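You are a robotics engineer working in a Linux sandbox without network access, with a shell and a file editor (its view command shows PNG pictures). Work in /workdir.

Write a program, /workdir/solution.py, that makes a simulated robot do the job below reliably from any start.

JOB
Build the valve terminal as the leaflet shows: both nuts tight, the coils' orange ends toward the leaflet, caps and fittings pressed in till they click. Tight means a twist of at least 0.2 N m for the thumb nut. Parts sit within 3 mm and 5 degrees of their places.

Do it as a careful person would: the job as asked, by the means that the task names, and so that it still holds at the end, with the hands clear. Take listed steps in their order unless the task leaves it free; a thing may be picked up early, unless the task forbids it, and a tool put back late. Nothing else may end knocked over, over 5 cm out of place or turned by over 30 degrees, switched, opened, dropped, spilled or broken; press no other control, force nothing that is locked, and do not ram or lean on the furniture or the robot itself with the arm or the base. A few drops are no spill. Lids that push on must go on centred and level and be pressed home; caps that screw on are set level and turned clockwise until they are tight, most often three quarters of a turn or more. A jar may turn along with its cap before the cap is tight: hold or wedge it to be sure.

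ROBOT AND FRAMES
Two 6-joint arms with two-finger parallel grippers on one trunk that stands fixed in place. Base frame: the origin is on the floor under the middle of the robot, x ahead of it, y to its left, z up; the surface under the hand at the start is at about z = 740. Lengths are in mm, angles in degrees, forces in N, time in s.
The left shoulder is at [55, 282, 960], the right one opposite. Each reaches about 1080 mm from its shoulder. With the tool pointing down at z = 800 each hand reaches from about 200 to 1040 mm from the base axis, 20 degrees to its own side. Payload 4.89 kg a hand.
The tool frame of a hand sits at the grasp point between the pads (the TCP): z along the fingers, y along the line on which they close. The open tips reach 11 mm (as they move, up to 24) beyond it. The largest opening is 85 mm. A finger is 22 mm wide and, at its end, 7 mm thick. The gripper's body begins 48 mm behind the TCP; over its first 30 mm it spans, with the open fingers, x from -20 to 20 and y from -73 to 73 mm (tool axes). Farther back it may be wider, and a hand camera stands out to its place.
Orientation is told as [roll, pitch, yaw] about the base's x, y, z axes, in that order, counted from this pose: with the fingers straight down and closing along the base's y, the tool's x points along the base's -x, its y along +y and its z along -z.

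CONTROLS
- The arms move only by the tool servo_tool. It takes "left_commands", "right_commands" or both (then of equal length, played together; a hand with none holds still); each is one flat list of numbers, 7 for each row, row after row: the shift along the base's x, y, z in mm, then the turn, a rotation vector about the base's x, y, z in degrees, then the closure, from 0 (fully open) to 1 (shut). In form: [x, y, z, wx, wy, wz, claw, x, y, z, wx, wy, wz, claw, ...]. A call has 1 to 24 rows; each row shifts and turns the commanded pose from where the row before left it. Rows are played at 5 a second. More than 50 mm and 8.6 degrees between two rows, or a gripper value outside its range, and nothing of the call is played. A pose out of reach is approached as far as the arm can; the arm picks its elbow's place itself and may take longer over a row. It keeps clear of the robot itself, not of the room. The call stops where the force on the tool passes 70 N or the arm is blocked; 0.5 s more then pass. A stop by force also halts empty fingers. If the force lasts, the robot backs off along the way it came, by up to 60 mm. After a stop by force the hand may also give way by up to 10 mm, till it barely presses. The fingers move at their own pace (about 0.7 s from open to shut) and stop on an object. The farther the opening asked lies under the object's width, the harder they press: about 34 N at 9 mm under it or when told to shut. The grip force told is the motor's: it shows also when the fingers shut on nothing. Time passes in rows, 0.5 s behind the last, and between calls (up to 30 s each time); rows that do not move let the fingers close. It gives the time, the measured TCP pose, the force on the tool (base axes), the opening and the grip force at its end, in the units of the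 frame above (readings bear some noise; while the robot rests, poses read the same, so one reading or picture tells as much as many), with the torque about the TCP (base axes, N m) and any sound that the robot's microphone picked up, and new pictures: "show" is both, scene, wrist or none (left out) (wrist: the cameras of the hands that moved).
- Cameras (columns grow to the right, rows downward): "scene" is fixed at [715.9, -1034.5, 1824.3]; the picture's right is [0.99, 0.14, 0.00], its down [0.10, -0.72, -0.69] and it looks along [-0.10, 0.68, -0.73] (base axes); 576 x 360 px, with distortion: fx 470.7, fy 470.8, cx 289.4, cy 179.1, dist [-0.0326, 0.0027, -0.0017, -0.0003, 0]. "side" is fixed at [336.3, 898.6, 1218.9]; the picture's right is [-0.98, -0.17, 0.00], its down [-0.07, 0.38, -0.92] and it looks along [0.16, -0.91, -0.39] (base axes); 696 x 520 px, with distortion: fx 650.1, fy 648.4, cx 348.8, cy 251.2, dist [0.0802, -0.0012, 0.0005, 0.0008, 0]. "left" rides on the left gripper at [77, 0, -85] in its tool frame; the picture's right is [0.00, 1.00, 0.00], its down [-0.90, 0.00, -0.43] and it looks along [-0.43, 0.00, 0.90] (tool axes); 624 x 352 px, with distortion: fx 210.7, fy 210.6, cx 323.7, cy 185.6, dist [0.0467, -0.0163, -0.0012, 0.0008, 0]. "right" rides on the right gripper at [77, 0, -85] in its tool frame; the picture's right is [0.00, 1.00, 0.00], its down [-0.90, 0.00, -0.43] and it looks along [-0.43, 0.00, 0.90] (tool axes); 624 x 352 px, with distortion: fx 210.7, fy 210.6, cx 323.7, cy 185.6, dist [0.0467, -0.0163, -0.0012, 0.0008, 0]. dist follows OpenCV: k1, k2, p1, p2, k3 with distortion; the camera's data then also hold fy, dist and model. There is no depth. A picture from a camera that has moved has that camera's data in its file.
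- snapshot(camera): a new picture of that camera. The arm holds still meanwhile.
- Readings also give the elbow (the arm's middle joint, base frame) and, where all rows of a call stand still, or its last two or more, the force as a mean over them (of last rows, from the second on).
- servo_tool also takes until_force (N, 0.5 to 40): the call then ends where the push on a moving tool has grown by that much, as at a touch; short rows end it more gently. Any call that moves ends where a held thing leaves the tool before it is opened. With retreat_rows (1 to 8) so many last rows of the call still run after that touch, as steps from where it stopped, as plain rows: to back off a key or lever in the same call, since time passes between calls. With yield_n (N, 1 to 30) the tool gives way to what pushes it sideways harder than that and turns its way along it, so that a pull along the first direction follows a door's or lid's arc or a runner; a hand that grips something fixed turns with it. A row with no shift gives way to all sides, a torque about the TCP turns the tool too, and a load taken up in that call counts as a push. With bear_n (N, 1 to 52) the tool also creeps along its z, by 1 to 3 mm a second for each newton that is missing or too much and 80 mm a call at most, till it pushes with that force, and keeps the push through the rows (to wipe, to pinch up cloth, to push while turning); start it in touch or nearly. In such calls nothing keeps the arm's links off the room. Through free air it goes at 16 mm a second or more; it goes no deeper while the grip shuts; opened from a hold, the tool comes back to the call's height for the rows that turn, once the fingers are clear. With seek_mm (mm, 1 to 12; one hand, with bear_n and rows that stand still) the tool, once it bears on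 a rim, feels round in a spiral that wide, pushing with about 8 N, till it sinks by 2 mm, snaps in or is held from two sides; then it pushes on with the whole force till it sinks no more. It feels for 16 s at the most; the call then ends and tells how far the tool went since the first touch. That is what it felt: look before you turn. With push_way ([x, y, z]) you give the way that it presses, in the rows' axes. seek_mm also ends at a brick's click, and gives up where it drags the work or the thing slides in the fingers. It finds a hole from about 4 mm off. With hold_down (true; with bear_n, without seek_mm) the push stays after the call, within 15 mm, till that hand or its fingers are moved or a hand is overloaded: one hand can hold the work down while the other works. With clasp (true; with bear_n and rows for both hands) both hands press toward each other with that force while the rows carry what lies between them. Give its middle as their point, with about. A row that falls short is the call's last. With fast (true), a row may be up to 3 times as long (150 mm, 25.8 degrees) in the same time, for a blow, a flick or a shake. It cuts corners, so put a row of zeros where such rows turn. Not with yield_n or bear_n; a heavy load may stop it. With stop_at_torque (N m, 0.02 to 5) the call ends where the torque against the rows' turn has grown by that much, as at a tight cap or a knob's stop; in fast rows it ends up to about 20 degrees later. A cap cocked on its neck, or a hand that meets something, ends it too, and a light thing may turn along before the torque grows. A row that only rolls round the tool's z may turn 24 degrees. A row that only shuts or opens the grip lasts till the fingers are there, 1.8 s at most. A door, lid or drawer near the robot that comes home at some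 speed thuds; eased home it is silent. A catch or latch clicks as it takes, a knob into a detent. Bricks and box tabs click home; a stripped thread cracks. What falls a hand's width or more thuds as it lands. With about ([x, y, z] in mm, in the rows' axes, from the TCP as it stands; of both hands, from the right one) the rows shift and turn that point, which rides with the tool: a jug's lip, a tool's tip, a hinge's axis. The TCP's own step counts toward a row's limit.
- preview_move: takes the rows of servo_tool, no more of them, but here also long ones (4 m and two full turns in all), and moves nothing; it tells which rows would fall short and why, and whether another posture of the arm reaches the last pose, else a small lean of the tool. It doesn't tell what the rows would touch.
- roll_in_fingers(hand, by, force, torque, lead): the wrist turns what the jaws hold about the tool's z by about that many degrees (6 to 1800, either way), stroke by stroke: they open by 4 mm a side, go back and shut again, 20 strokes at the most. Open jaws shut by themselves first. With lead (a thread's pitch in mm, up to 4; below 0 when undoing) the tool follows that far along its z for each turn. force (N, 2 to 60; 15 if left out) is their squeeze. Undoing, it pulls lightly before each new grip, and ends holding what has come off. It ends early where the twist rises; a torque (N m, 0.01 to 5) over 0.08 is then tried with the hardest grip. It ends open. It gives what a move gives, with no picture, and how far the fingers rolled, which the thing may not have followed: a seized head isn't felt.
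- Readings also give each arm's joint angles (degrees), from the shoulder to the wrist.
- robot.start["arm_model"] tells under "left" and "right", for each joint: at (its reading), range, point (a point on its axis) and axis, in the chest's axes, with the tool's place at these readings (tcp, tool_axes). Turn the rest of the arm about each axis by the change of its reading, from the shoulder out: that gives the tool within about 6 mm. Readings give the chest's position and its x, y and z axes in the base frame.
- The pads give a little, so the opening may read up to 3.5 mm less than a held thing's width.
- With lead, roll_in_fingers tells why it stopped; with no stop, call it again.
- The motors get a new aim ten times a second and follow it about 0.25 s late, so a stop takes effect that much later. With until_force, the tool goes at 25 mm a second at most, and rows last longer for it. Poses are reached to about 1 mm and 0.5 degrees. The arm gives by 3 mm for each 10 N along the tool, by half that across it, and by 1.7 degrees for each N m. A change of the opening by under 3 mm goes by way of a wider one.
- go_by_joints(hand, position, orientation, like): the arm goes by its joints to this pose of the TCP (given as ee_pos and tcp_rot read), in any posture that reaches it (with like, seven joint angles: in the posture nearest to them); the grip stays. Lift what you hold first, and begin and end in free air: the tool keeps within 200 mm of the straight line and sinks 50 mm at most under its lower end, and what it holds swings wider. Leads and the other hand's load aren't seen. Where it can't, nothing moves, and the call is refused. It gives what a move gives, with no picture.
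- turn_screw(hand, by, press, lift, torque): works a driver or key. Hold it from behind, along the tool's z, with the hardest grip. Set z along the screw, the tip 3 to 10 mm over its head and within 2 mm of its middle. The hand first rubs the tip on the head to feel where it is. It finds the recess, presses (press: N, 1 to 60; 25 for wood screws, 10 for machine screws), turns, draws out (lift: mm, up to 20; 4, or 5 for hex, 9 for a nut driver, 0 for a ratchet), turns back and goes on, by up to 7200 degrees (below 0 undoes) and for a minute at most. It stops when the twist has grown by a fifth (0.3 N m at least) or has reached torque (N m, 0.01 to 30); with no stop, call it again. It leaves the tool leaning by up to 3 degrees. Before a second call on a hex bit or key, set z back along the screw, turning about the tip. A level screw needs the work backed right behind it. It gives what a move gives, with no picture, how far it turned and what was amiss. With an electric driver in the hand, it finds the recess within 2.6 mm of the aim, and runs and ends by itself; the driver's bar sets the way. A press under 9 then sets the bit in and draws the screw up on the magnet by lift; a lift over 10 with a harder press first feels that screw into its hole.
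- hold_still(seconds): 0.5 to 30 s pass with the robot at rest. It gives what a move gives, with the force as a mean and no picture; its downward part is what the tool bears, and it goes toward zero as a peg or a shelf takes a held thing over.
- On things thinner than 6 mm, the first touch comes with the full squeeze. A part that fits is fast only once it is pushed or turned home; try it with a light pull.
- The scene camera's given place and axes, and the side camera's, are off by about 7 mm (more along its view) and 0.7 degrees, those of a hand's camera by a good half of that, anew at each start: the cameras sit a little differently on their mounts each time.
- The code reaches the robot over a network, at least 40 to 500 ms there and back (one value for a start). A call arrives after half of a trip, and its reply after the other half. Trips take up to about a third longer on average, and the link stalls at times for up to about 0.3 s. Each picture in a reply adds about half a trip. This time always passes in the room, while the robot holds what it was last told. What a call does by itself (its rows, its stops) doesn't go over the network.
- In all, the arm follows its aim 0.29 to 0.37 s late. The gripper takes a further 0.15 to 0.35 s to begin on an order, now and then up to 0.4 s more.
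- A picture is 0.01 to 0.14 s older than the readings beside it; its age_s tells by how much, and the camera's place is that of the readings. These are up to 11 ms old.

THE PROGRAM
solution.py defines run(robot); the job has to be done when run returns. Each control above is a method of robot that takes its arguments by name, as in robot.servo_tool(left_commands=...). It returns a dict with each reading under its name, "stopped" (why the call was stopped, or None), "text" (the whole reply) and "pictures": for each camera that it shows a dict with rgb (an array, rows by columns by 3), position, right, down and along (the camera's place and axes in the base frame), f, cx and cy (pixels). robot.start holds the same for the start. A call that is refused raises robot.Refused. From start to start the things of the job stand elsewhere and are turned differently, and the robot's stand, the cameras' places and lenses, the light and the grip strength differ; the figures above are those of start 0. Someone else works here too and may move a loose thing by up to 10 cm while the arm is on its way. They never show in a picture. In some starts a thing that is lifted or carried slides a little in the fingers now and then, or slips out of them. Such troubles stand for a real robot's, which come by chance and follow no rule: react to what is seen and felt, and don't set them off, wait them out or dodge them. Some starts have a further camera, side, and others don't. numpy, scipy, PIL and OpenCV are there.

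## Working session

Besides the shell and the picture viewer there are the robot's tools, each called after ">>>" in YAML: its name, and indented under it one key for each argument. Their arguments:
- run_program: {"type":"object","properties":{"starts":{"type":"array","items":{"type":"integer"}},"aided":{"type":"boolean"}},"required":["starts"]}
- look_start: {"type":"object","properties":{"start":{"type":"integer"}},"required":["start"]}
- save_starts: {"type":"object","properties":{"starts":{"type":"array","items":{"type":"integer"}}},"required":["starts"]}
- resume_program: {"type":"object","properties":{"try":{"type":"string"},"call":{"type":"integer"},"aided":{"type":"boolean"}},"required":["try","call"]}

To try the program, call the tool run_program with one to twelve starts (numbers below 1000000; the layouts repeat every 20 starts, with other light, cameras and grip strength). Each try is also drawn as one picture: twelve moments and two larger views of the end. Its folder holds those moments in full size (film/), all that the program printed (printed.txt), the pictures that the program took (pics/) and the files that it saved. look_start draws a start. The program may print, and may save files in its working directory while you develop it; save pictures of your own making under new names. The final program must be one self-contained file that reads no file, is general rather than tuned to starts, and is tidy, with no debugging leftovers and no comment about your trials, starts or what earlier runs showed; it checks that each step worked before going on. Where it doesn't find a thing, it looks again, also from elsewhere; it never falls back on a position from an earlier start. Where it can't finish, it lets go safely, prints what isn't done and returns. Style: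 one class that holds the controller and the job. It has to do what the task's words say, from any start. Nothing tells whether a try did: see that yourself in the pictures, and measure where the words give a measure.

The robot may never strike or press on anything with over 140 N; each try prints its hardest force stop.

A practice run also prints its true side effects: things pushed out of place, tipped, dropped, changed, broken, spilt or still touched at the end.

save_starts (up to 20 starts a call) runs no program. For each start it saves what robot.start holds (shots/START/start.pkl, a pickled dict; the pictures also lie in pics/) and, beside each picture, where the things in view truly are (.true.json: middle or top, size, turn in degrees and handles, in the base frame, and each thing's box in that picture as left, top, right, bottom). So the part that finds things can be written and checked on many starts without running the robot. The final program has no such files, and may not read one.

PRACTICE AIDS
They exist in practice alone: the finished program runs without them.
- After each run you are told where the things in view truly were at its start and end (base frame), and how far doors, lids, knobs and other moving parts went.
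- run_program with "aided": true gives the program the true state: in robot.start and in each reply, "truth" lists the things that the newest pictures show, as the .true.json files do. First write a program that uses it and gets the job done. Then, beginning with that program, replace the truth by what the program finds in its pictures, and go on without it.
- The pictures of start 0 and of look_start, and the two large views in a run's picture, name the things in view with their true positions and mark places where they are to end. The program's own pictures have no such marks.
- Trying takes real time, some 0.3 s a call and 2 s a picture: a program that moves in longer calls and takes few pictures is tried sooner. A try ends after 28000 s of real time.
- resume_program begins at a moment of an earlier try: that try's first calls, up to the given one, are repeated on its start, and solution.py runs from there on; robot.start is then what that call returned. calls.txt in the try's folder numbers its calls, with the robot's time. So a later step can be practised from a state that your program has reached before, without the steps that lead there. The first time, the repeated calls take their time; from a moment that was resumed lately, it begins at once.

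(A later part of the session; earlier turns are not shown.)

```bash
cd /workdir; cat src/h_hand.py
```

```text
    # Handling

    def aim(self, part, plan):
        """Goes over a part and looks at it and its neighbours once more. Gives the plan, made to fit what is seen."""
        for _ in range(3):
            self.set_opening(plan.hand, plan.opening)
            self.travel(plan.hand, raised(plan.pick, LOOK_RISE), still=2, show=True)
            view, place = self.look(plan.hand), middle(part.kind, part.pose)
            for other in self.parts:
                if other.pose is not None and not other.seated and norm(middle(other.kind, other.pose) - place) < 70:
                    self.confirm(view, other)
            sources = likewise(part.kind, part.pose)
            plan.source = sources[np.argmax((sources[:, :3, :3] * plan.source[:3, :3]).sum((1, 2)))]
            plan.pick = plan.source @ plan.grasp.tool
            if self.room(self.obstacles(self.things(part)), plan.pick[None], plan.opening)[0] > 0:
                return plan
            plan = self.plan(part, plan.goals)
            if not plan:
                break
        raise self.Trouble(f'there is no room to grip the {part.kind}')

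    def take(self, part, plan):
        """Picks a part up. Gives the plan that was followed."""
        plan = self.aim(part, plan)
        hand, pick, self.focus = plan.hand, plan.pick, middle(part.kind, part.pose)
        top = apply(plan.source, np.vstack(MODELS[part.kind].solids[0][1:]))[:, 2].max()
        entry = raised(pick, np.clip(top + 6 - apply(pick, hand_points(round(plan.opening)))[:, 2].min(), 15, 45))
        for pose in (entry, pick):
            if not self.lower(hand, pose):
                self.trim(hand, pose, 0.8)
            elif self.tool(hand)[2, 3] > pick[2, 3] + 2:
                self.failed_picks.append(pick)
                self.dispute(part, 'could not be reached: the fingers met something')
        grip = inv(plan.grasp.tool)
        grip[[0, 2], 3] += (apply(inv(self.tool(hand)), middle(part.kind, plan.source)) - middle(part.kind, grip))[[0, 2]]
        self.open_to(hand, 0)
        self.note('gripped', part.kind, self.width(hand), round(plan.grasp.width, 1))
        if -4.5 < self.width(hand) - plan.grasp.width < 2.5:
            self.load, pose, part.pose = NS(hand=hand, part=part, grip=grip, width=self.width(hand)), part.pose, None
            stuck_on = self.rim_under(part.kind, pose)
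            if (not stuck_on or self.pull_off(stuck_on)) and not self.ease_out():
                return plan
            self.load, part.pose = None, pose
        self.failed_picks.append(pick)
        self.open_to(hand, plan.opening)
        self.dispute(part, 'could not be taken')

    def ease_out(self):
        """Lifts the gripped part, with a step aside from whatever stands close by or overhangs it. Gives why that was stopped, or None."""
        load, grown = self.load, self.obstacles(self.things()).grown[..., :3]
        tool = self.tool(load.hand)
        points = apply(raised(tool, 16), np.vstack([hand_points(round(load.width)), apply(load.grip, skin(load.part.kind))]))
        shifts = [turn(0, 0, bearing)[:, 0] * distance for distance in (0, 3, 6, 9) for bearing in range(0, 360, 30)]
        shift = max(shifts, key=lambda shift: (points[:, 2:] > grown[self.cells(points + shift)]).all(0).sum())
        self.note('ease', shift.round(1))
        corners = [self.attitude(load.hand, frame(offset) @ tool) for offset in (6 * UP, shift + 14 * UP, shift + 22 * UP)]
        return self.follow(load.hand, corners, step=5, still=0, until_force=20)

    def rim_under(self, kind, pose):
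        """The tray whose rim runs through the foot of a part, which may then be wedged on it; or None."""
        for name in set(TRAYS) & set(self.fixtures):
            ring = (MODELS[name].corners.max(0) - [1.5, 1.5, 0.4]) * np.array([[1, 1, 1], [-1, 1, 1], [-1, -1, 1], [1, -1, 1]])
            rim = np.linspace(ring, np.roll(ring, 1, 0), 200).reshape(-1, 3)
            if within(kind, apply(inv(pose) @ self.fixtures[name], rim), -1).any():
                return name

    def tray_hold(self, name, hand, other):
        """The pose at which a hand's shut tips best hold a tray down against the other hand's pull, or None."""
        pose, half, pulling = self.fixtures[name], MODELS[name].corners.max(0)[:2], self.tool(other)
        pulled = apply(inv(pose), pulling[:3, 3])[:2]
        poses, leverage = [], []
        for spot in product(*[np.linspace(20 - limit, limit - 20, int(limit / 7)) for limit in half]):
            place = apply(pose, (*spot, TRAY_FLOOR))
            away = (place - pulling[:3, 3]) * [1, 1, 0]
            for lean, yaw in product((20, 35), range(0, 360, 45)) if 50 < norm(away) < 170 else ():
                rotation = turn(*lean * unit(np.cross(UP, away))) @ turn(0, 0, yaw) @ DOWN
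                poses.append(frame(place - rotation[:, 2] * tip_reach(0) + [0, 0, 12], rotation))
                leverage.append(np.r_[(half - pulled) / (half - spot), (half + pulled) / (half + spot)].max())
        costs = 6 * np.array(leverage) + self.costs(hand, self.obstacles(self.things()), np.array(poses), -2 * LEAST_GAP, 60)
        taken = KDTree(np.vstack([apply(raised(pulling, rise), hand_points(round(self.width(other)))) for rise in (0, 25)]))
        for index in np.argsort(costs)[:np.isfinite(costs).sum()]:
            wrists = self.posture(hand, poses[index]).housings[:, None] - self.posture(other, pulling).housings
            if norm(wrists, axis=2).min() > 190 and taken.query(apply(poses[index], hand_points(0)), distance_upper_bound=45)[0].min() > 40:
                return poses[index]

    def pull_off(self, name):
        """Eases the gripped part off a tray's rim by a light, steady pull while the other hand holds the tray down."""
        hand = self.load.hand
        helper = HANDS[hand == 'left']
        pose = self.tray_hold(name, helper, hand)
        self.note('hold', name, helper, pose is not None and self.attitude(helper, pose).round())
        start, pull, holding = self.tool(hand)[2, 3], 0, False
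        if pose is not None:
            self.set_opening(helper, 0)
            self.parked.discard(helper)
            holding = not self.follow(helper, self.route(helper, raised(pose, 40))) and self.lower(helper, raised(pose, -18), force=4)
        try:
            for _ in range(40):
                if holding and self.reply[helper + '_force'][2] < 1.5 * STEADY_PULL:
                    self.press(helper, 2.5 * STEADY_PULL, hold_down=True)
                self.servo(hand, [[0, 0, np.clip((STEADY_PULL - pull) / 4, 0, 2), 0, 0, 0]] + [[0] * 6] * 3)
                if -self.reply[hand + '_force'][2] > STEADY_PULL / 2:
                    self.reply = self.robot.hold_still(seconds=15)
                pull = -self.reply[hand + '_force'][2]
                self.note('pull', pull, self.tool(hand)[2, 3] - start)
                if pull < 3 and self.tool(hand)[2, 3] > start + TRAY_RIM:
                    return True
            return False
        finally:
            if pose is not None:
                self.lift(helper, 60)
                self.park(helper)

    def check_grip(self, disturbed):
        """Sees where the held part sits in the fingers; it may have sunk or swung between the pads, above all if it was disturbed."""
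        load = self.load
        view, kind = self.look(load.hand), load.part.kind
        model, pose = MODELS[kind], view.tool @ load.grip
        axes = frame(middle(kind, pose), view.tool[:3, :3])
        sinking = np.outer(np.arange(2, 14, 1.5), np.r_[-view.tool[2, :3] * [1, 0, 1], 0, 0, 0])
        swinging = self.random.normal(size=(400, 6)) * [4, 0, 4, 0, 9, 0] * self.random.random((400, 1))
        options = []
        for steps, slack, weight in (([], [0.7, 0.2, 0.15, 0.05, 0.3, 0.1], 1), (sinking, [0.15, 0.2, 2, 0.05, 0.5, 0.1], 0.87),
                                     (swinging, [3, 0.2, 3, 0.05, 6, 0.1], 0.88 if disturbed else 0.74)):
            trials = np.array([axes @ twist(step) @ inv(axes) @ pose for step in [np.zeros(6), *steps]])
            for index in {0, *np.argsort(-resemblance([view], model, trials))[:4]}:
                fitted, share = fit([view], model, trials[index], slack, axes=axes)
                options.append((weight * merit([view], kind, fitted, share), fitted))
        value, fitted = max(options, key=lambda option: option[0])
        self.note('in hand', kind, round(options[0][0], 2), round(value, 2), (inv(axes) @ fitted @ inv(pose) @ axes)[:3, 3].round(1), rotvec((inv(axes) @ fitted @ inv(pose) @ axes)[:3, :3])[1].round(1))
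        load.grip = inv(view.tool) @ (read_dial([view], fitted) if kind == 'gauge' else fitted)

    def hover(self, goal, goals, height, disturbed=False):
        """Brings the held part over its goal, by what a look at it shows. Gives the goal, which may be another of the same worth."""
        load = self.load
        first = raised(goal, height + 5) @ inv(load.grip)
        self.travel(load.hand, first, step=30, still=2, show=True)
        self.check_grip(disturbed)
        costs = self.costs(load.hand, self.obstacles(self.things()), np.concatenate([goal[None], goals]) @ inv(load.grip), load.width, height)
        if not np.isfinite(costs[0]) and np.isfinite(costs.min()):
            goal = goals[costs.argmin() - 1]
        second = raised(goal, height + 5) @ inv(load.grip)
        if norm(rotvec(first[:3, :3].T @ second[:3, :3])) > 6:
            self.travel(load.hand, second, step=30)
        self.trim(load.hand, raised(second, -5))
        return goal

    def let_go(self):
        """Opens the fingers and rises. The part is then believed to be where it was held. Gives a view of it."""
        load, self.load = self.load, None
        load.part.pose = self.tool(load.hand) @ load.grip
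        self.open_to(load.hand, load.width + 2 * LEAST_GAP + 2)
        self.lift(load.hand, 20, step=7, still=0)
        self.lift(load.hand, 40, step=20, still=2, show=True)
        return self.look(load.hand)

    def offset(self, goal):
        """How far the held part still is beside its goal, and how far above it."""
        shift = (self.tool(self.load.hand) @ self.load.grip - goal)[:3, 3]
        return norm(shift[:2]), shift[2]

    def press(self, hand, force, **options):
        """Pushes straight down with a force, then eases off."""
        self.servo(hand, [[0] * 6] * 4, bear_n=force, push_way=[0, 0, -1], **options)

    def thread(self, goal, attempt):
        """Lowers the held part onto its goal; where it is caught on the way, feels for the hole. Gives whether it got there."""
        load, self.heard = self.load, ''
        hand, kind, spec = load.hand, load.part.kind, KINDS[load.part.kind]
        home = lambda: self.offset(goal)[0] < 4.5 and (self.offset(goal)[1] < 1.8 or spec.clicks and 'snap' in self.heard)
        sideways = unit(np.cross(self.tool(hand)[:3, 1], UP))
        for shift in (0, 1.5, -1.5, 3, -3, 0) if kind in FITTINGS else [(0, 0, 1.5, -1.5)[attempt]]:
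            pose = frame(shift * sideways) @ goal @ inv(load.grip)
            if norm((self.tool(hand) - pose)[:2, 3]) > 0.6:
                self.lift(hand, spec.lead - self.offset(goal)[1], step=6, still=0)
                self.trim(hand, raised(pose, spec.lead))
            self.lower(hand, raised(pose, -3), force=4, step=2.5)
            self.note('lowered', kind, round(self.offset(goal)[1], 1), self.heard)
            if self.offset(goal)[1] < STEM - 4:
                break
        for _ in range(4):
            beside, above = self.offset(goal)
            if home() or beside > 4.5:
                break
            self.press(hand, 16 if spec.clicks else 10, seek_mm=2.5 + attempt / 2)
            self.note('sought', kind, np.round(self.offset(goal), 1), self.heard)
            if self.offset(goal)[1] > above - 2:
                break
        return home() or not spec.clicks and max(self.offset(goal)) < 4.5

    def insert(self, plan):
        """Puts the held part on its seat, aiming anew as often as it misses, and presses it in if it is to click."""
        hand, part, spec, goal = self.load.hand, self.load.part, KINDS[self.load.part.kind], plan.goal
        resting = NUT_TRAVEL if part.kind == 'nut' else 0
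        for attempt in range(4):
            goal = self.hover(goal, plan.goals, spec.lead, attempt > 0)
            self.focus = goal[:3, 3]
            if self.thread(raised(goal, resting), attempt):
                break
            self.lift(hand, spec.lead + 5 - self.offset(goal)[1], step=6)
        else:
            raise self.Trouble(f'the {part.kind} does not go onto its seat')
        if spec.clicks and 'snap' not in self.heard:
            self.press(hand, 25)
            self.note('pressed', part.kind, round(self.offset(goal)[1], 1), self.heard)
        view = self.let_go()
        part.pose = raised(goal, resting)
        if not self.seen_home([view], part) or spec.clicks and 'snap' not in self.heard:
            self.push_home(part)

    def inspect(self, views, part):
        """Looks for a part at its seat. Gives the merit, and how far above the seat and how far turned it is seen."""
        others = self.screens(part.pose[:3, 3], part)
        pose, share = fit(views, MODELS[part.kind], part.pose, [0.3, 0.3, 4, 0.1, 0.1, 6], others)
        found = merit(views, part.kind, pose, share, others), pose[2, 3] - part.pose[2, 3], wrap(heading(pose) - heading(part.pose))
        self.note('inspect', part.kind, np.round(found, 2))
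        return found

    def seen_home(self, views, part):
        value, rise, _ = self.inspect(views, part)
        return value > 0.3 and abs(rise) < 2

    def come_over(self, part, poses, opening):
        """Brings the better hand, open so far, over the best of these tool poses at a part. Gives the hand and the pose, or None."""
        obstacles = self.obstacles(self.things(part))
        costs = np.array([self.costs(hand, obstacles, poses, opening - 2 * LEAST_GAP, 30) - 0.5 * (hand == self.busy) for hand in HANDS])
        if np.isfinite(costs.min()):
            index, which = np.unravel_index(costs.argmin(), costs.shape)
            self.set_opening(HANDS[index], opening)
            self.travel(HANDS[index], raised(poses[which], 22))
            self.trim(HANDS[index], raised(poses[which], 22), 0.7)
            return HANDS[index], poses[which]

    def push_home(self, part):
        """Pushes on top of a part with the finger tips, where they can get at it, and feels whether it is then at its seat's height."""
        spec = KINDS[part.kind]
        tips = frame((0, 0, spec.top + tip_reach(spec.straddle)), DOWN)
        chosen = self.come_over(part, likewise('nut', part.pose) @ tips, spec.straddle)
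        if chosen:
            hand, pose = chosen
            self.heard = ''
            if self.lower(hand, raised(pose, -4), force=4, step=2.5):
                self.press(hand, 30 if spec.clicks else 8)
            rise = self.tool(hand)[2, 3] - pose[2, 3]
            self.note('pushed', part.kind, round(rise, 1), self.heard)
            self.lift(hand, 30)
            if abs(rise) > 2.2:
                self.dispute(part, 'is not on its seat')

    def feel_twist(self, hand, pose):
        """Turns a nut on in small steps with the hardest grip, by more than one of its flats. Gives the greatest twist that it bore."""
        self.trim(hand, pose, 0.7)
        self.open_to(hand, 0)
        greatest = 0
        for _ in range(11):
            self.servo(hand, [[0, 0, 0, 0, 0, -3.5]])
            greatest = max(greatest, self.reply[hand + '_torque'][2])
            if greatest >= NUT_TORQUE:
                break
        self.open_to(hand, 38)
        self.trim(hand, pose, 0.7)
        return greatest

    def tighten(self, part):
        """Runs a nut down its stud till the twist rises, and checks that it has come all the way."""
        part.pose = self.deck @ part.seat
        chosen = self.come_over(part, likewise('nut', part.pose) @ frame((0, 0, 31.5), DOWN), 36)
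        if not chosen:
            self.dispute(part, 'cannot be got at')
        hand, pose = chosen
        if self.lower(hand, pose):
            self.dispute(part, 'cannot be got at')
        self.trim(hand, pose, 0.7)
        for _ in range(6):
            self.reply = self.robot.roll_in_fingers(hand=hand, by=1080, lead=1, torque=NUT_TORQUE)
            self.set_opening(hand, self.width(hand))
            reached = NUT_TORQUE if 'rose to the torque' in self.reply['text'] else self.feel_twist(hand, pose)
            self.note('twist', reached)
            if reached >= 1.2 * TIGHT:
                break
        self.lift(hand, 60, still=2, show=True)
        if reached < TIGHT:
            raise self.Trouble('the nut does not get tight')
        if not self.seen_home([self.look(hand)], part):
            self.push_home(part)

    def square(self, part):
        """Turns a coil straight on its tube by shutting the fingers on its flat sides."""
        chosen = self.come_over(part, likewise('bar', part.pose) @ frame((0, 0, 36), DOWN), 40)
        if chosen:
            hand, pose = chosen
            if not self.lower(hand, pose):
                self.trim(hand, pose)
                self.open_to(hand, 20)
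                self.open_to(hand, 34)
            self.lift(hand, 40)

    def lay_aside(self, part):
        """Lays a part on free table, nearer to upright if it is not, or lets it tip that way. Gives whether that could be planned."""
        rests = sorted([*restings(part.kind), turn(45 if part.kind == 'bar' else 105, 0, 0)], key=lambda rest: -rest[2, 2])
        if part.kind in FITTINGS and tilt(part.pose) > 30:
            rests = rests[1:2] + rests[:1]
        for rest in rests:
            plan = rest[2, 2] > -0.5 and self.plan(part, self.spare_goals(part, rest))
            if plan:
                self.set_down(self.take(part, plan))
                return True
        return False

    def set_down(self, plan):
        load = self.load
        goal = self.hover(plan.goal, plan.goals, 12)
        self.lower(load.hand, raised(goal, -4) @ inv(load.grip), force=2, step=1.5)
        self.let_go()
        self.find_again(load.part, [goal])

    def find_again(self, part, expected):
        """Looks from three sides for a part that has been moved to one of these poses and may have tipped over there."""
        kind, self.focus = part.kind, middle(part.kind, part.pose)
        views, part.pose = self.circle(middle(kind, expected[-1])), None
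        start = [np.array(expected), *self.guesses(kind, 0, middle(kind, expected[-1]), None)]
        found = self.search(views, kind, [start], self.relief(self.things()))
        if not found or found[0][1] < FAIR_MERIT:
            raise self.Trouble(f'the {kind} is not where it was put')
        part.pose = found[0][0]

    def drag(self, part, goals):
        """Slides a part, with shut finger tips on its top, to where it can be gripped. Gives whether there is such a place."""
        obstacles, centre = self.obstacles(self.things(part)), middle(part.kind, part.pose)
        fixed = self.relief([(MODELS[name], pose) for name, pose in self.fixtures.items()] + [(MODELS[other.kind], other.pose) for other in self.parts if other.seated])
        standing = self.relief([(MODELS[other.kind], other.pose) for other in self.parts if other is not part and other.pose is not None and other.kind in FITTINGS])
        points, top = apply(part.pose, skin(part.kind)), apply(part.pose, np.vstack(MODELS[part.kind].solids[0][1:]))[:, 2].max()
        points = points[points[:, 2] < points[:, 2].min() + 12]
        pushes = np.array([frame([*centre[:2], top + tip_reach(0)], turn(0, 0, yaw) @ DOWN) for yaw in range(-180, 180, 15)])
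        options, best = [], None
        for distance, bearing in product((8, 14, 20, 26, 32, 40, 55), range(0, 360, 30)):
            shift = turn(0, 0, bearing)[:, 0] * distance
            swept = points + np.linspace(0.3, 1, 12)[:, None, None] * shift
            blocked = [(ground[self.cells(swept)] > swept[..., 2] + 2).any() for ground in (fixed, standing, obstacles.top)]
            if not blocked[0]:
                options.append((distance / 15 + 8 * blocked[1] + 3 * blocked[2], shift))
        for cost, shift in sorted(options, key=lambda option: option[0]):
            if best and cost + 4 > best[0]:
                break
            plan = self.plan(part, goals, frame(shift) @ part.pose, obstacles)
            for hand in HANDS if plan else ():
                costs = sum(self.costs(hand, obstacles, frame(share * shift) @ pushes, -2 * LEAST_GAP, 30) for share in (0, 0.5, 1)) / 6
                if cost + plan.cost + costs.min() < (best[0] if best else np.inf):
                    best = cost + plan.cost + costs.min(), hand, pushes[costs.argmin()], shift
        if not best:
            return False
        _, hand, push, shift = best
        self.note('drag', part.kind, hand, shift.round(), round(best[0], 1))
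        self.set_opening(hand, 0)
        self.travel(hand, raised(push, 50), still=2, show=True)
        self.confirm(self.look(hand), part)
        self.lower(hand, raised(push, 15))
        self.trim(hand, raised(push, 15), 0.8)
        if not self.lower(hand, raised(push, -5), force=4, step=2.5):
            self.dispute(part, 'is not under the fingers')
        count = int(norm(shift) / 3) + 1
        self.servo(hand, [[0] * 6] * 3 + [[*(shift + unit(shift)) / count, 0, 0, 0]] * count, bear_n=8)
        self.lift(hand, 30)
        self.find_again(part, [frame(share * shift) @ part.pose for share in np.linspace(0, 1.1, 12)])
        return True

    # The job

    def over_seat(self, part, goals):
        """Whether a loose part has come to stand on or in this seat, and has not been found amiss there."""
        offsets = inv(goals) @ part.pose
        near = (norm(offsets[:, :2, 3], axis=1) < 3) & (abs(offsets[:, 2, 3] - 3) < 6) & (np.trace(offsets[:, :3, :3], axis1=1, axis2=2) > 2.95)
        return near.any() and self.disputes(part.kind, goals[0]) < 2

    def fill(self, slot):
        """Brings a part of the right kind to a seat, by way of a better place if it cannot be brought directly."""
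        kind, goals = slot.kind, likewise(slot.kind, self.deck @ slot.seat)
        for attempt in range(6):
            loose = [part for part in self.parts if part.kind == kind and not part.seated and part.pose is not None]
            loose = [part for part in loose if (abs(apply(inv(self.deck), middle(kind, part.pose))[:2]) < [55, 185]).all()] or loose
            if not loose:
                raise self.Trouble(f'no {kind} is to be seen')
            there = [part for part in loose if self.over_seat(part, goals)]
            plans = [] if there else [(plan, part) for part in loose for plan in [self.plan(part, goals)] if plan]
            plan, part = min(plans, key=lambda item: item[0].cost) if plans else (None, (there or loose)[0])
            self.note('plan', kind, plan and (plan.hand, round(plan.cost, 1), plan.pick[:3, 3].round(), self.attitude(plan.hand, plan.pick)[3:].round(), self.attitude(plan.hand, plan.goal @ plan.grasp.tool)[3:].round(), round(plan.opening)))
            slot.pose, part.pose = part.pose, slot.pose
            if there:
                slot.pose = goals[0]
                return None if kind == 'nut' else self.push_home(slot)
            if kind == 'bar' and (not plan or plan.cost > 8 and not attempt) and self.drag(slot, goals):
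                continue
            if plan:
                return self.insert(self.take(slot, plan))
            if not (self.lay_aside(slot) or self.drag(slot, goals)):
                break
        self.dispute(slot, 'cannot be gripped where it is')

    def audit(self):
        """Looks over all that is seated; pushes home what is in doubt and turns coils straight."""
        views = [self.look_at(self.busy, apply(self.deck, (0, y, 30)), yaw, (0, 0), 190) for y in (120, 0, -120) for yaw in (0, 100 * SIDE[self.busy])]
        for part in self.parts:
            if part.seated:
                value, rise, turned = self.inspect(self.best_views(views, apply(part.pose, (0, 0, KINDS[part.kind].top))), part)
                if part.kind == 'coil' and (abs(turned) > 2.5 or value < 0.25):
                    self.square(part)
                if value < 0.25 or abs(rise) > 2:
                    self.push_home(part)

    def recover(self):
        """Frees the hand after a trouble and finds everything anew."""
        self.lift(self.busy, 40)
        if self.load:
            load = self.load
            goals = np.concatenate([self.spare_goals(load.part, rest) for rest in restings(load.part.kind)])
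            costs = self.costs(load.hand, self.obstacles(self.things()), goals @ inv(load.grip), load.width, 30) + 5 * (1 - goals[:, 2, 2])
            self.set_down(NS(goal=goals[costs.argmin()], goals=goals))
        self.survey()

    def build(self):
        self.find_manifold()
        self.survey()
        troubles, upset = Counter(), False
        while True:
            try:
                if upset:
                    self.recover()
                upset = False
                for slot in self.parts:
                    if not slot.seated:
                        self.fill(slot)
                        if slot.kind == 'nut':
                            self.tighten(slot)
                        slot.seated = True
                return self.audit()
            except self.Trouble as trouble:
                print(f'Trouble: {trouble}.')
                step, upset = sum(part.seated for part in self.parts), True
                troubles[step] += 1
                if troubles[step] > MOST_TROUBLES:
                    raise

    def run(self):
        try:
            self.build()
        except (self.Trouble, self.robot.Refused) as trouble:
            print(f'Giving up: {trouble}.')
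        if self.load:
            self.lower(self.load.hand, raised(self.tool(self.load.hand), -300), force=3)
            self.let_go()
        for hand in HANDS:
            self.park(hand)
        missing = [part.kind for part in self.parts if not part.seated]
        print('Not done: ' + ', '.join(missing) + '.' if missing else 'The valve terminal is built.')


def run(robot):
    ValveTerminal(robot).run()
```

```bash
cd /workdir; cat src/b_models.py src/c_see.py
```

```text
def valve(paint, ports):
    return shape(box(paint, -40, 40, -13, 13, 0, 28.1), rod('olive', 4.4, 28.1, 63, (26, 0), sides=12),
                 *[spot('hole', 2.9, 28.1, (x, 0)) for x in (4, -29)],
                 *[rod('metal', 4.3, -52, -40, (y, 14), along_x=True, sides=12) for y in ports])


def tray(paint, length, width, *contents):
    x, y = length / 2, width / 2
    rims = ((-x, x, -y, 3 - y), (-x, x, y - 3, y), (-x, 3 - x, -y, y), (x - 3, x, -y, y))
    return shape(box(paint, 3 - x, x - 3, 3 - y, y - 3, 0, TRAY_FLOOR), *[box(paint, *rim, 0, TRAY_RIM) for rim in rims], *contents)


def leaflet():
    """A leaning sheet on its stand; the origin is the middle of its lower edge."""
    ring = np.array([[0, 0], [142, 257], [189, 0]], float)
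    return shape(('paper', np.insert(ring, 1, -210, axis=1), np.insert(ring, 1, 210, axis=1)))


def fingers(width):
    """Finger tips, fingers, outer and inner links and palm, as limits of boxes in the tool frame."""
    half, tip = width / 2, tip_reach(width)
    one_side = ((11, half, half + 7.5, tip - 7, tip), (11, half, half + 13, tip - 41, tip - 7),
                (14, half, half + 33, -80, tip - 41), (20, half - 2, half + 14, -80, tip - 45))
    return [(-x, x, *sorted([side * y0, side * y1]), z0, z1) for side in (1, -1) for x, y0, y1, z0, z1 in one_side] + [(-21, 21, -44, 44, -80, -48)]


@lru_cache(None)
def hand_points(width):
    """Points all over the hand, its camera and its wrist, the densest on the fingers."""
    bulk = [(-16, 16, -70, 70, -105, -62), (55, 105, -32, 32, -125, -70), (-58, 60, -35, 35, -125, -80), (-45, 45, -45, 45, -200, -100)]
    points = []
    for limits in fingers(width) + bulk:
        low, high = np.reshape(limits, (3, 2)).T
        gap = 4 if high[0] == 11 else 8 if low[2] == -80 else 15
        grid = np.stack(np.meshgrid(*[np.linspace(a, b, int((b - a) / gap) + 2) for a, b in zip(low, high)]), -1).reshape(-1, 3)
        points.append(grid[((grid == low) | (grid == high)).any(1)])
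    return np.vstack(points)


ROWS = (75, 25, -25, -75)
PORTS = ((24, 156), (-24, 156), (24, -158), (-30, -158))
STUDS = ((-12.5, 116), (-12.5, -116))
DECK, TRAY_FLOOR, TRAY_RIM, RACK_TOP, STEM = 24, 4, 9, 18, 15
CUP_TRAY = (90, -496, -DECK)
RACK_HOLES = ((55, 22), (55, -22), (8, 0), (-48, 0))
MODELS = {
    'blue valve': valve('blue', (0,)),
    'white valve': valve('white', (6.3, -6.3)),
    'bar': shape(box('steel', -130, 130, -9, 9, 0, 10), *[spot('hole', 3.5, 10, (x, 0)) for x in (116, -116)]),
    'nut': shape(rod('brass', 12.5, 5, 15.1), rod('brass', 7, 0, 5), spot('hole', 3.2, 15.1), spot('hole', 3.2, -0.1)),
    'coil': shape(box('black', -13, 13, -11.8, 11.8, 0, 26.1), box('orange', 13, 25.1, -9.8, 9.8, 5, 21.5),
                  spot('hole', 4.8, 26.1), spot('hole', 4.8, -0.1), spot('dial', 1.9, 21.5, (21.4, 0))),
    'cap': shape(rod('red', 9.5, 0, 13.8, top=8.1), spot('hole', 4.8, -0.1)),
    'silencer': shape(rod('brown', 7.7, 20.7, 49.6, top=6.4), rod('black', 7.8, 15, 20.7), rod('black', 3.2, 0, 15, sides=12)),
    'gauge': shape(rod('black', 19.6, 26, 46), rod('dial', 18.6, 46, 46.2), rod('brass', 6.5, 15, 26), rod('metal', 3, 0, 15, sides=12)),
    'green fitting': shape(rod('green', 8.6, 15, 32.6, top=8.1), rod('metal', 4.8, 32.6, 46), rod('metal', 3, 0, 15, sides=12)),
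    'manifold': shape(box('metal', -48, 48, -180, 180, -DECK, 0), *[box('gasket', -40, 40, y - 12.8, y + 12.8, 0, 0.1) for y in ROWS],
                      *[spot('disc', 3.5, 0.1, (x, y)) for x in (-12.5, 18, 31) for y in ROWS], *[spot('ring', 7.3, 0, at) for at in PORTS]),
    'posts': shape(*[rod('metal', radius, 0, height, at, sides=8) for at in STUDS for radius, height in ((7, 28), (3.2, 55))],
                   *[rod('metal', 2.7, 0, 10, (x, y), sides=8) for x in (4, -29) for y in ROWS], box('metal', -13, 13, -203, 203, -DECK, 8 - DECK)),
    'surroundings': shape(box('wall', 438, 700, -900, 900, -DECK, 900), box('wall', 30, 440, -900, -570, -DECK, 190),
                          box('wall', -100, 30, -900, -660, -DECK, 190)),
    'cup tray': tray('light', 242, 101, *[rod('cup', 20, TRAY_FLOOR, 33, (x, 0)) for x in (-72, 0, 72)]),
    'leaflet': leaflet(),
    'long tray': tray('light', 370, 84),
    'dark tray': tray('dark', 260, 151),
    'yellow tray': tray('yellow', 161, 151),
    'rack': shape(box('beige', -75, 75, -38, 38, 0, RACK_TOP), *[spot('hole', 4, RACK_TOP, at) for at in RACK_HOLES]),
}
ROUND = ('nut', 'cap', 'silencer', 'gauge', 'green fitting')
FITTINGS = ('silencer', 'gauge', 'green fitting')
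TRAYS = ('long tray', 'dark tray', 'yellow tray')
FURNITURE = ('leaflet', *TRAYS, 'rack')
SURE_MERIT, FAIR_MERIT, LEAST_MERIT = 0.52, 0.4, 0.27
KEY_SOLIDS = {'blue valve': (0,), 'white valve': (0, 1), 'coil': (1,), 'gauge': (0, 1)}
# The mark that tells top from underside: its place, the same place on the other face, how far beside it the face is plain,
# and from how far it can be made out.
MARKS = {'coil': ((21.4, 0, 21.5), (21.4, 0, 5), 5.5, 250), 'cap': ((0, 0, 0), (0, 0, 13.8), 6.5, 400)}
NEEDLE = 135
EDGE_SIGN = {'gasket': 1, 'disc': -1, 'ring': 1, 'hole': 1}

# Hue and its spread, then the ranges of saturation and value, once the table has its reference colour.
TABLE_COLOUR = np.array([127, 140, 151])
PAINTS = {
    'red': (1, 7, .38, 1, .12, .95), 'orange': (22, 6, .45, 1, .25, .95), 'brass': (44, 7, .42, .8, .15, 1.1),
    'dull brass': (42, 6, .5, .8, .15, .55), 'brown': (37, 5, .35, .65, .14, .5), 'olive': (56, 14, .16, .42, .2, .7),
    'green': (137, 14, .22, .8, .12, .65), 'blue': (214, 6, .45, 1, .14, .9), 'white': (0, 999, 0, .07, .24, 1),
    'dial': (0, 999, 0, .09, .52, 1.2), 'black': (0, 999, 0, 1, .01, .25), 'hole': (0, 999, 0, 1, .01, .2),
    'steel': (215, 200, 0, .14, .13, .36), 'light': (0, 999, 0, .04, .45, .75), 'dark': (0, 999, 0, .05, .22, .42),
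    'yellow': (42, 5, .55, 1, .5, .95), 'beige': (45, 12, .11, .2, .35, .85), 'paper': (45, 40, .03, .12, .4, .85),
}


def likeness(rgb, paint):
    """How well colours agree with paints (rows of PAINTS), from 0 to 1."""
    hue, saturation, value = np.moveaxis(cv2.cvtColor(rgb, cv2.COLOR_RGB2HSV), -1, 0)
    middle, spread, s0, s1, v0, v1 = np.moveaxis(np.asarray(paint, np.float32), -1, 0)
    value = value / 255 + 1e-3
    misfit = (wrap(hue - middle) / spread) ** 2 + ((saturation - np.clip(saturation, s0, s1)) / 0.045) ** 2
    return np.exp(-0.5 * (misfit + (np.log(value / np.clip(value, v0, v1)) / 0.18) ** 2))


def surface(solid, count, rng):
    """Random points on a prism, their normals and the prism's area."""
    _, low, high = solid
    low_next, high_next = np.roll(low, -1, 0), np.roll(high, -1, 0)
    facets = np.concatenate([np.stack(np.broadcast_arrays(*corners), 1) for corners in (
        (low, low_next, high), (low_next, high_next, high), (low.mean(0), low_next, low), (high.mean(0), high, high_next))])
    normals = np.cross(facets[:, 1] - facets[:, 0], facets[:, 2] - facets[:, 0])
    areas = norm(normals, axis=1) / 2
    chosen = rng.choice(len(areas), count, p=areas / areas.sum())
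    points = (facets[chosen] * rng.dirichlet([1, 1, 1], count)[..., None]).sum(1)
    return points, unit(normals[chosen]), areas.sum()


def stencils(model, body=48, rim=24, count=160):
    """For many viewing directions: points on the painted faces, and pairs of points astride the silhouette."""
    rng = np.random.default_rng(0)
    painted = [index for index, paint in enumerate(model.paints) if paint in PAINTS]
    points, normals, areas = zip(*[surface(model.solids[index], 300, rng) for index in painted])
    points, normals, weights, owner = np.vstack(points), np.vstack(normals), np.repeat(areas, 300) ** 0.7, np.repeat(painted, 300)
    height = 1 - (2 * np.arange(count) + 1) / count
    angle = np.arange(count) * np.pi * (3 - np.sqrt(5))
    directions = np.c_[np.sqrt(1 - height ** 2)[:, None] * np.c_[np.cos(angle), np.sin(angle)], height]
    middle, size = model.corners.mean(0), np.ptp(model.corners, axis=0).max()
    colours = np.array([PAINTS.get(paint, PAINTS['hole']) for paint in model.paints], np.float32)
    places, paints, step = [], [], 1.8 + size / 120
    for direction in directions:
        eye = middle + direction * (250 + 2 * size)
        met = cast(model, np.eye(4), eye, unit(points - eye)).min(1)
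        chance = weights * np.maximum(normals @ direction, 0) * (met > norm(points - eye, axis=1) - 0.05) + 1e-9
        inside = rng.choice(len(points), body, p=chance / chance.sum())
        view = NS(pose=frame(eye, swing(UP, -direction)), focal=np.array([500, 500]), centre=np.array([0, 0]), dist=np.zeros(5))
        edge, pixels, normal, solid = outline(view, model, np.eye(4), gap=np.clip(size / 20, 1, 8))
        outward = np.c_[normal, 0 * solid] @ view.pose[:3, :3].T * step
        chance = np.isinf(cast(model, np.eye(4), eye, unit(edge + outward - eye)).min(1)) * np.isin(solid, painted) + 1e-9
        pairs = np.searchsorted(np.cumsum(chance) / chance.sum(), (np.arange(rim) + 0.5) / rim)
        places.append(np.vstack([points[inside], (edge - outward)[pairs], (edge + outward)[pairs]]))
        paints.append(colours[np.r_[owner[inside], solid[pairs], solid[pairs]]])
    return NS(directions=directions, places=np.array(places), paints=np.array(paints), middle=middle, body=body, rim=rim)


@lru_cache(None)
def skin(kind):
    """Points all over a part."""
    rng, model = np.random.default_rng(0), MODELS[kind]
    return np.vstack([model.corners[::3], *[surface(solid, 120, rng)[0] for solid, flat in zip(model.solids, model.flat) if not flat]])


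def within(kind, points, margin):
    """Which points, in a part's own frame, lie inside it or less than the margin outside."""
    model = MODELS[kind]
    return (np.maximum.reduceat(points @ model.normals.T - model.offsets, model.first, axis=-1) < margin).any(-1)


def overlap(kind, pose, other_kind, other_pose):
    between = inv(other_pose) @ pose
    return max(within(other_kind, apply(between, skin(kind)), -1).mean(), within(kind, apply(inv(between), skin(other_kind)), -1).mean()) > 0.04 or \
        norm(apply(between, MODELS[kind].middles[0]) - MODELS[other_kind].middles[0]) < 10


# For each kind of part: how far above its seat it is clear of it, the height of its top, the opening at which the finger tips
# can touch that top, whether it clicks, and where it may be gripped (solid, axis along which the fingers close, extra cost).
KINDS = {
    'blue valve': NS(lead=13, top=28.1, straddle=0, clicks=False, zones=((0, 1, 0), (1, 0, 7))),
    'white valve': NS(lead=13, top=28.1, straddle=0, clicks=False, zones=((0, 1, 0), (1, 0, 7))),
    'bar': NS(lead=30, top=10, straddle=0, clicks=False, zones=((0, 1, 0), (0, 2, 3))),
    'nut': NS(lead=20, top=15, straddle=10, clicks=False, zones=((0, 1, 0),)),
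    'coil': NS(lead=39, top=26, straddle=14, clicks=False, zones=((0, 1, 0), (0, 0, 1.5), (0, 2, 3))),
    'cap': NS(lead=13, top=13.8, straddle=0, clicks=True, zones=((0, 1, 0),)),
    'silencer': NS(lead=19, top=50, straddle=0, clicks=True, zones=((0, 1, 0),)),
    'gauge': NS(lead=19, top=46, straddle=0, clicks=True, zones=((0, 1, 0),)),
    'green fitting': NS(lead=19, top=46, straddle=0, clicks=True, zones=((0, 1, 0),)),
}
NUT_TRAVEL, NUT_TORQUE, TIGHT, STEADY_PULL = 5.3, 0.32, 0.2, 10

# The leaflet's steps: each part and its seat in the manifold's frame, whose x points to the leaflet.
STEPS = [
    *[(kind, frame((0, y, 0))) for kind, y in zip(('blue valve', 'white valve', 'white valve', 'blue valve'), ROWS)],
    ('bar', frame((STUDS[0][0], 0, 28.2), turn(0, 0, 90))),
    *[('nut', frame((*at, 38.3))) for at in STUDS],
    *[('coil', frame((26, y, 28.3))) for y in ROWS],
    *[('cap', frame((26, y, 54.3))) for y in ROWS],
    *[(kind, frame((*at, -14.5))) for kind, at in zip(('silencer', 'silencer', 'gauge', 'green fitting'), PORTS)],
]
CELL, MAP_CORNER, MAP_SIZE = 1.5, np.array([100.0, -900.0]), (760, 1200)
MARGINS, MARGIN_COSTS = (0.5, 2, 4.5, 8, 14), (np.inf, 9, 3.5, 1.2, 0.35, 0)
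LEAST_GAP, LOOK_RISE, MOST_TROUBLES = 2.5, 65, 8
WRIST, WRIST_LINK, WRIST_OFFSET, LONGEST = 242, 100, 127, 808


def likewise(kind, pose):
    """The poses of a part that cannot be told from this one."""
    if kind in ROUND and abs(pose[2, 2]) < 0.99:
        axis = pose[:3, 2]
        level = unit(np.cross(UP, axis))
        pose = frame(pose[:3, 3], np.c_[np.cross(level, axis), level, axis])
    return pose @ np.array([frame(rotation=turn(0, 0, yaw)) for yaw in range(0, 360, 15 if kind in ROUND else 180 if kind == 'bar' else 360)])


@lru_cache(None)
def grasps(kind):
    """Tool poses in a part's frame that grip it, the firmest first."""
    model, found = MODELS[kind], []
    for solid, axis, extra in KINDS[kind].zones:
        corners = np.vstack(model.solids[solid][1:])
        if (kind, axis) == ('coil', 0):
            corners = model.corners
        low, high = corners.min(0), corners.max(0)
        centre, size, closing = (low + high) / 2, high - low, np.eye(3)[axis]
        extent = size * (1 - closing) * ([0, 0, 1] if len(model.solids[solid][1]) > 4 else 1)
        contact = centre + np.stack(np.meshgrid(*[np.linspace(-e / 2, e / 2, int(e) + 1) for e in extent]), -1).reshape(-1, 3)
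        width, tip = size[axis], tip_reach(size[axis])
        near = hand_points(round(width + 2 * LEAST_GAP))
        near = near[near[:, 2] > -60][::2]
        straight = -UP if axis < 2 else np.eye(3)[1]
        shifts = (0, -3, 3, -6, 6, -9, 9) if size.max() < 50 else (0, -8, 8, -16, 16, -25, 25)
        for sign, angle, shift, depth in product((1,) if kind in ROUND else (1, -1), range(0, 360, 15), shifts, (10, 7, 4, 2, 0, -2, -5)):
            along = turn(*closing * angle) @ straight
            rotation = np.c_[np.cross(sign * closing, along), sign * closing, along]
            tool = frame(centre - rotation @ [shift, 0, tip - depth], rotation)
            touched = (contact - tool[:3, 3]) @ rotation
            touched = touched[(abs(touched[:, 0]) < 10) & (touched[:, 2] < tip - 1) & (touched[:, 2] > tip - 36)]
            hold = len(touched) ** (1 / np.count_nonzero(extent))
            if hold >= 6:
                weight = (centre - tool[:3, 3]) @ rotation
                cost = extra + 12 / hold + (touched[:, 0].mean() / 6) ** 2 + (weight[0] / 20) ** 2
                if not within(kind, apply(tool, near[:: 1 if extra else 5]), 0.5).any():
                    found.append(NS(tool=tool, width=width, cost=cost))
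    return sorted(found, key=lambda grasp: grasp.cost)


def shown(view, pixels):
    """Whether pixels lie in the picture and are not behind the hand."""
    if not hasattr(view, 'open'):
        return np.ones(pixels.shape[:-1], bool)
    index = np.clip(np.rint(pixels), 0, np.array(view.open.shape[::-1]) - 1).astype(int)
    return view.open[index[..., 1], index[..., 0]] > 0


def outline(view, model, pose, others=(), gap=1.5):
    """Points on the edges of a model that a view shows, their pixels, outward normals in the picture and solids."""
    eye = view.pose[:3, 3]
    front = (model.normals @ ((eye - pose[:3, 3]) @ pose[:3, :3]) > model.offsets)[model.faces]
    seen = (front[:, 0] != front[:, 1]) | (front.all(1) & model.sharp)
    edges = np.flatnonzero(np.where(model.flat[model.owner], (model.tier < 2) & front[:, 1], seen))
    ends = apply(pose, model.corners)[model.ends[edges]]
    lengths = np.minimum(norm(project(view, ends[:, 1]) - project(view, ends[:, 0]), axis=1), 700)
    run = np.r_[0, np.cumsum(lengths)]
    stations = np.arange(gap / 2, run[-1], gap)
    index = np.searchsorted(run, stations, 'right') - 1
    along, owner = (ends[:, 1] - ends[:, 0])[index], model.owner[edges[index]]
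    points = ends[index, 0] + along * ((stations - run[index]) / lengths[index])[:, None]
    pixels, directions = project(view, points), unit(points - eye)
    depth = cast(model, pose, eye, directions)
    depth[np.arange(len(owner)), owner] = np.inf
    depth[:, model.flat] = np.inf
    depth = np.hstack([depth, *[cast(*other, eye, directions) for other in others]]).min(1)
    keep = shown(view, pixels) & (depth > norm(points - eye, axis=1) - 0.3)
    points, pixels, along, owner = points[keep], pixels[keep], along[keep], owner[keep]
    normal = unit(project(view, points + along * 1e-3) - pixels)[:, ::-1] * [1, -1]
    normal *= np.sign(((pixels - project(view, apply(pose, model.middles[owner]))) * normal).sum(1) + 1e-9)[:, None]
    return points, pixels, normal, owner


def edge_misses(view, model, pose, reach, others=()):
    """For each outline point: how a shift of it moves its picture, how far off the nearest true edge is, and how clear that is."""
    points, pixels, normal, owner = outline(view, model, pose, others)
    if not len(points):
        return points, points, np.zeros(0), np.zeros(0)
    steps = np.arange(-reach - 1, reach + 1.01, 0.5)
    profile = sample(view.image, pixels[:, None] + normal[:, None] * steps[:, None])
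    slope = profile[:, 2:] - profile[:, :-2]
    sign = np.array([EDGE_SIGN.get(paint, 0) for paint in model.paints])[owner, None]
    slope = np.where(sign == 0, norm(slope, axis=2), slope.sum(2) * sign * 0.58)
    peaks = (slope[:, 1:-1] >= slope[:, :-2]) & (slope[:, 1:-1] > slope[:, 2:])
    best = np.argmax(np.where(peaks, slope[:, 1:-1], 0) * np.exp(-(steps[2:-2] / reach) ** 2), 1)
    row = np.arange(len(best))
    before, peak, after = (slope[row, best + k] for k in range(3))
    miss = steps[best + 2] + 0.25 * np.clip((before - after) / np.minimum(before - 2 * peak + after, -1e-6), -1, 1)
    pull = np.stack([((project(view, points + 0.01 * axis) - pixels) * normal).sum(1) * 100 for axis in np.eye(3)], 1)
    return points, pull, miss, peaks[row, best] * np.maximum(peak, 0) ** 2 / (peak ** 2 + 64)


def levers(pose, points, pull):
    """How the pictures of points move with a shift and a turn of a frame."""
    pull = pull @ pose[:3, :3]
    return np.c_[pull, np.radians(np.cross(apply(inv(pose), points), pull))]


def robust_step(matrix, miss, weight, scale, slack, drift):
    """Least squares that discounts outliers and keeps the whole drift within about the slack; also the share of edges met."""
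    step, prior = np.zeros(len(drift)), np.diag(1 / np.square(slack, dtype=float))
    for _ in range(6):
        trust = weight / (1 + ((matrix @ step - miss) / scale) ** 2)
        step = np.linalg.solve(matrix.T @ (matrix * trust[:, None]) + prior, matrix.T @ (trust * miss) - prior @ drift)
    return step, (weight * np.exp(-((matrix @ step - miss) / 0.7) ** 2)).sum() / max(len(miss), 1)


def fit(views, model, pose, slack, others=(), reaches=(4, 3, 2, 1.5), axes=None):
    """Draws a model onto the edges in the views. The slack counts along and about the given axes, by default the base's."""
    pivot = frame(apply(pose, model.middles[0])) if axes is None else axes
    held, drift, quality = inv(pivot) @ pose, np.zeros(6), 0.0
    for reach in reaches:
        points, pull, miss, weight = map(np.concatenate, zip(*[edge_misses(view, model, pivot @ held, reach, others) for view in views]))
        step, quality = robust_step(levers(pivot, points, pull), miss, weight, reach / 4, slack, drift)
        pivot, drift = pivot @ twist(step), drift + step
    return pivot @ held, quality


def resemblance(views, model, poses, others=()):
    """How much the views look like the model at each pose: the right paints inside, and contrast along the silhouette."""
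    if not hasattr(model, 'stencils'):
        model.stencils = stencils(model)
    sheet = model.stencils
    body, rim = slice(sheet.body), slice(sheet.body, sheet.body + sheet.rim)
    sums = np.zeros((4, len(poses)))
    for view in views:
        eye = view.pose[:3, 3]
        towards = eye - apply(poses, sheet.middle[None])[:, 0]
        index = (np.einsum('pji,pj->pi', poses[:, :3, :3], towards) @ sheet.directions.T).argmax(1)
        points = apply(poses, sheet.places[index])
        pixels = project(view, points)
        colours, seen = sample(view.image, pixels), shown(view, pixels)
        for other in others:
            met = cast(*other, eye, unit(points - eye).reshape(-1, 3)).min(1).reshape(seen.shape)
            seen &= (met > norm(points - eye, axis=2) - 3) | (np.arange(seen.shape[1]) >= rim.stop)
        like = likeness(colours, sheet.paints[index])
        inner, outer = colours[:, rim], colours[:, rim.stop:]
        contrast = 1 - np.exp(-(norm(inner - outer, axis=2) / (0.06 * norm(inner + outer, axis=2) + 6)) ** 2)
        border = contrast * (0.4 + 0.6 * like[:, rim]) * (1 - 0.25 * like[:, rim.stop:])
        astride = seen[:, rim] & seen[:, rim.stop:]
        sums += np.array([(like * seen)[:, body].mean(1), seen[:, body].mean(1), (border * astride).mean(1), astride.mean(1)]) / norm(towards, axis=1) ** 2
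    doubt = 0.08 / min(norm(view.pose[:3, 3] - poses[0, :3, 3]) for view in views) ** 2
    return sums[0] / (sums[1] + doubt) * (0.2 + 0.8 * sums[2] / (sums[3] + doubt))


def merit(views, kind, pose, share, others=()):
    """How sure it is that a thing is at a pose, given the share of its edges that were met."""
    value = resemblance(views, MODELS[kind], pose[None], others)[0] * (0.35 + share)
    if kind in MARKS and abs(pose[2, 2]) > 0.8:
        marked, plain, radius, limit = MARKS[kind]
        on_top = apply(pose, marked)[2] > apply(pose, plain)[2]
        points = apply(pose, np.add(marked if on_top else plain, [[0, 0, 0], [0, radius, 0], [0, -radius, 0]]))
        contrasts = []
        for view in views:
            pixels, towards = project(view, points), view.pose[:3, 3] - points[0]
            if shown(view, pixels).all() and norm(towards) < limit * unit(towards)[2]:
                centre, *beside = sample(view.image, pixels[None])[0]
                contrasts.append(min(norm(centre - colour) / norm(centre + colour + 10) for colour in beside))
        there = 1 - np.exp(-(np.mean(contrasts or [0]) / 0.08) ** 2)
        value *= 0.5 + 0.5 * ((there if on_top else 1 - there) if contrasts else pose[2, 2] > 0)
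    return value


def read_dial(views, pose):
    """Turns a gauge's pose about its axis so that the needle lies as the leaflet shows it."""
    angles = np.radians(np.arange(360))
    points = apply(pose, np.stack(np.broadcast_arrays(*np.outer([np.cos(angles), np.sin(angles)], np.arange(6, 13)).reshape(2, 360, -1), 46.3), -1))
    redness = np.zeros(360)
    for view in views:
        pixels = project(view, points)
        if unit(view.pose[:3, 3] - points[0, 0]) @ pose[:3, 2] > 0.5:
            colours = sample(view.image, pixels)
            redness += ((colours[..., 0] - colours[..., 1]) * shown(view, pixels)).mean(1) / norm(view.pose[:3, 3] - points[0, 0])
    redness = sum(np.roll(redness, shift) for shift in range(-4, 5))
    return pose @ frame(rotation=turn(0, 0, redness.argmax() - NEEDLE)) if redness.any() else pose


def restings(kind):
    """Turns that put a thing on each side that it can rest on."""
    sides = [np.eye(3), turn(90, 0, 0), turn(180, 0, 0), turn(-90, 0, 0), turn(0, 90, 0), turn(0, -90, 0)]
    return sides[:1 if kind in FURNITURE else 2 if kind == 'bar' else 3 if kind in ROUND else 6]


def tilt(pose):
    return np.degrees(np.arccos(np.clip(pose[2, 2], -1, 1)))


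def lowest(kind, poses):
    return apply(poses, MODELS[kind].corners)[..., 2].min(-1)


def middle(kind, pose):
    return apply(pose, MODELS[kind].middles[0])
```

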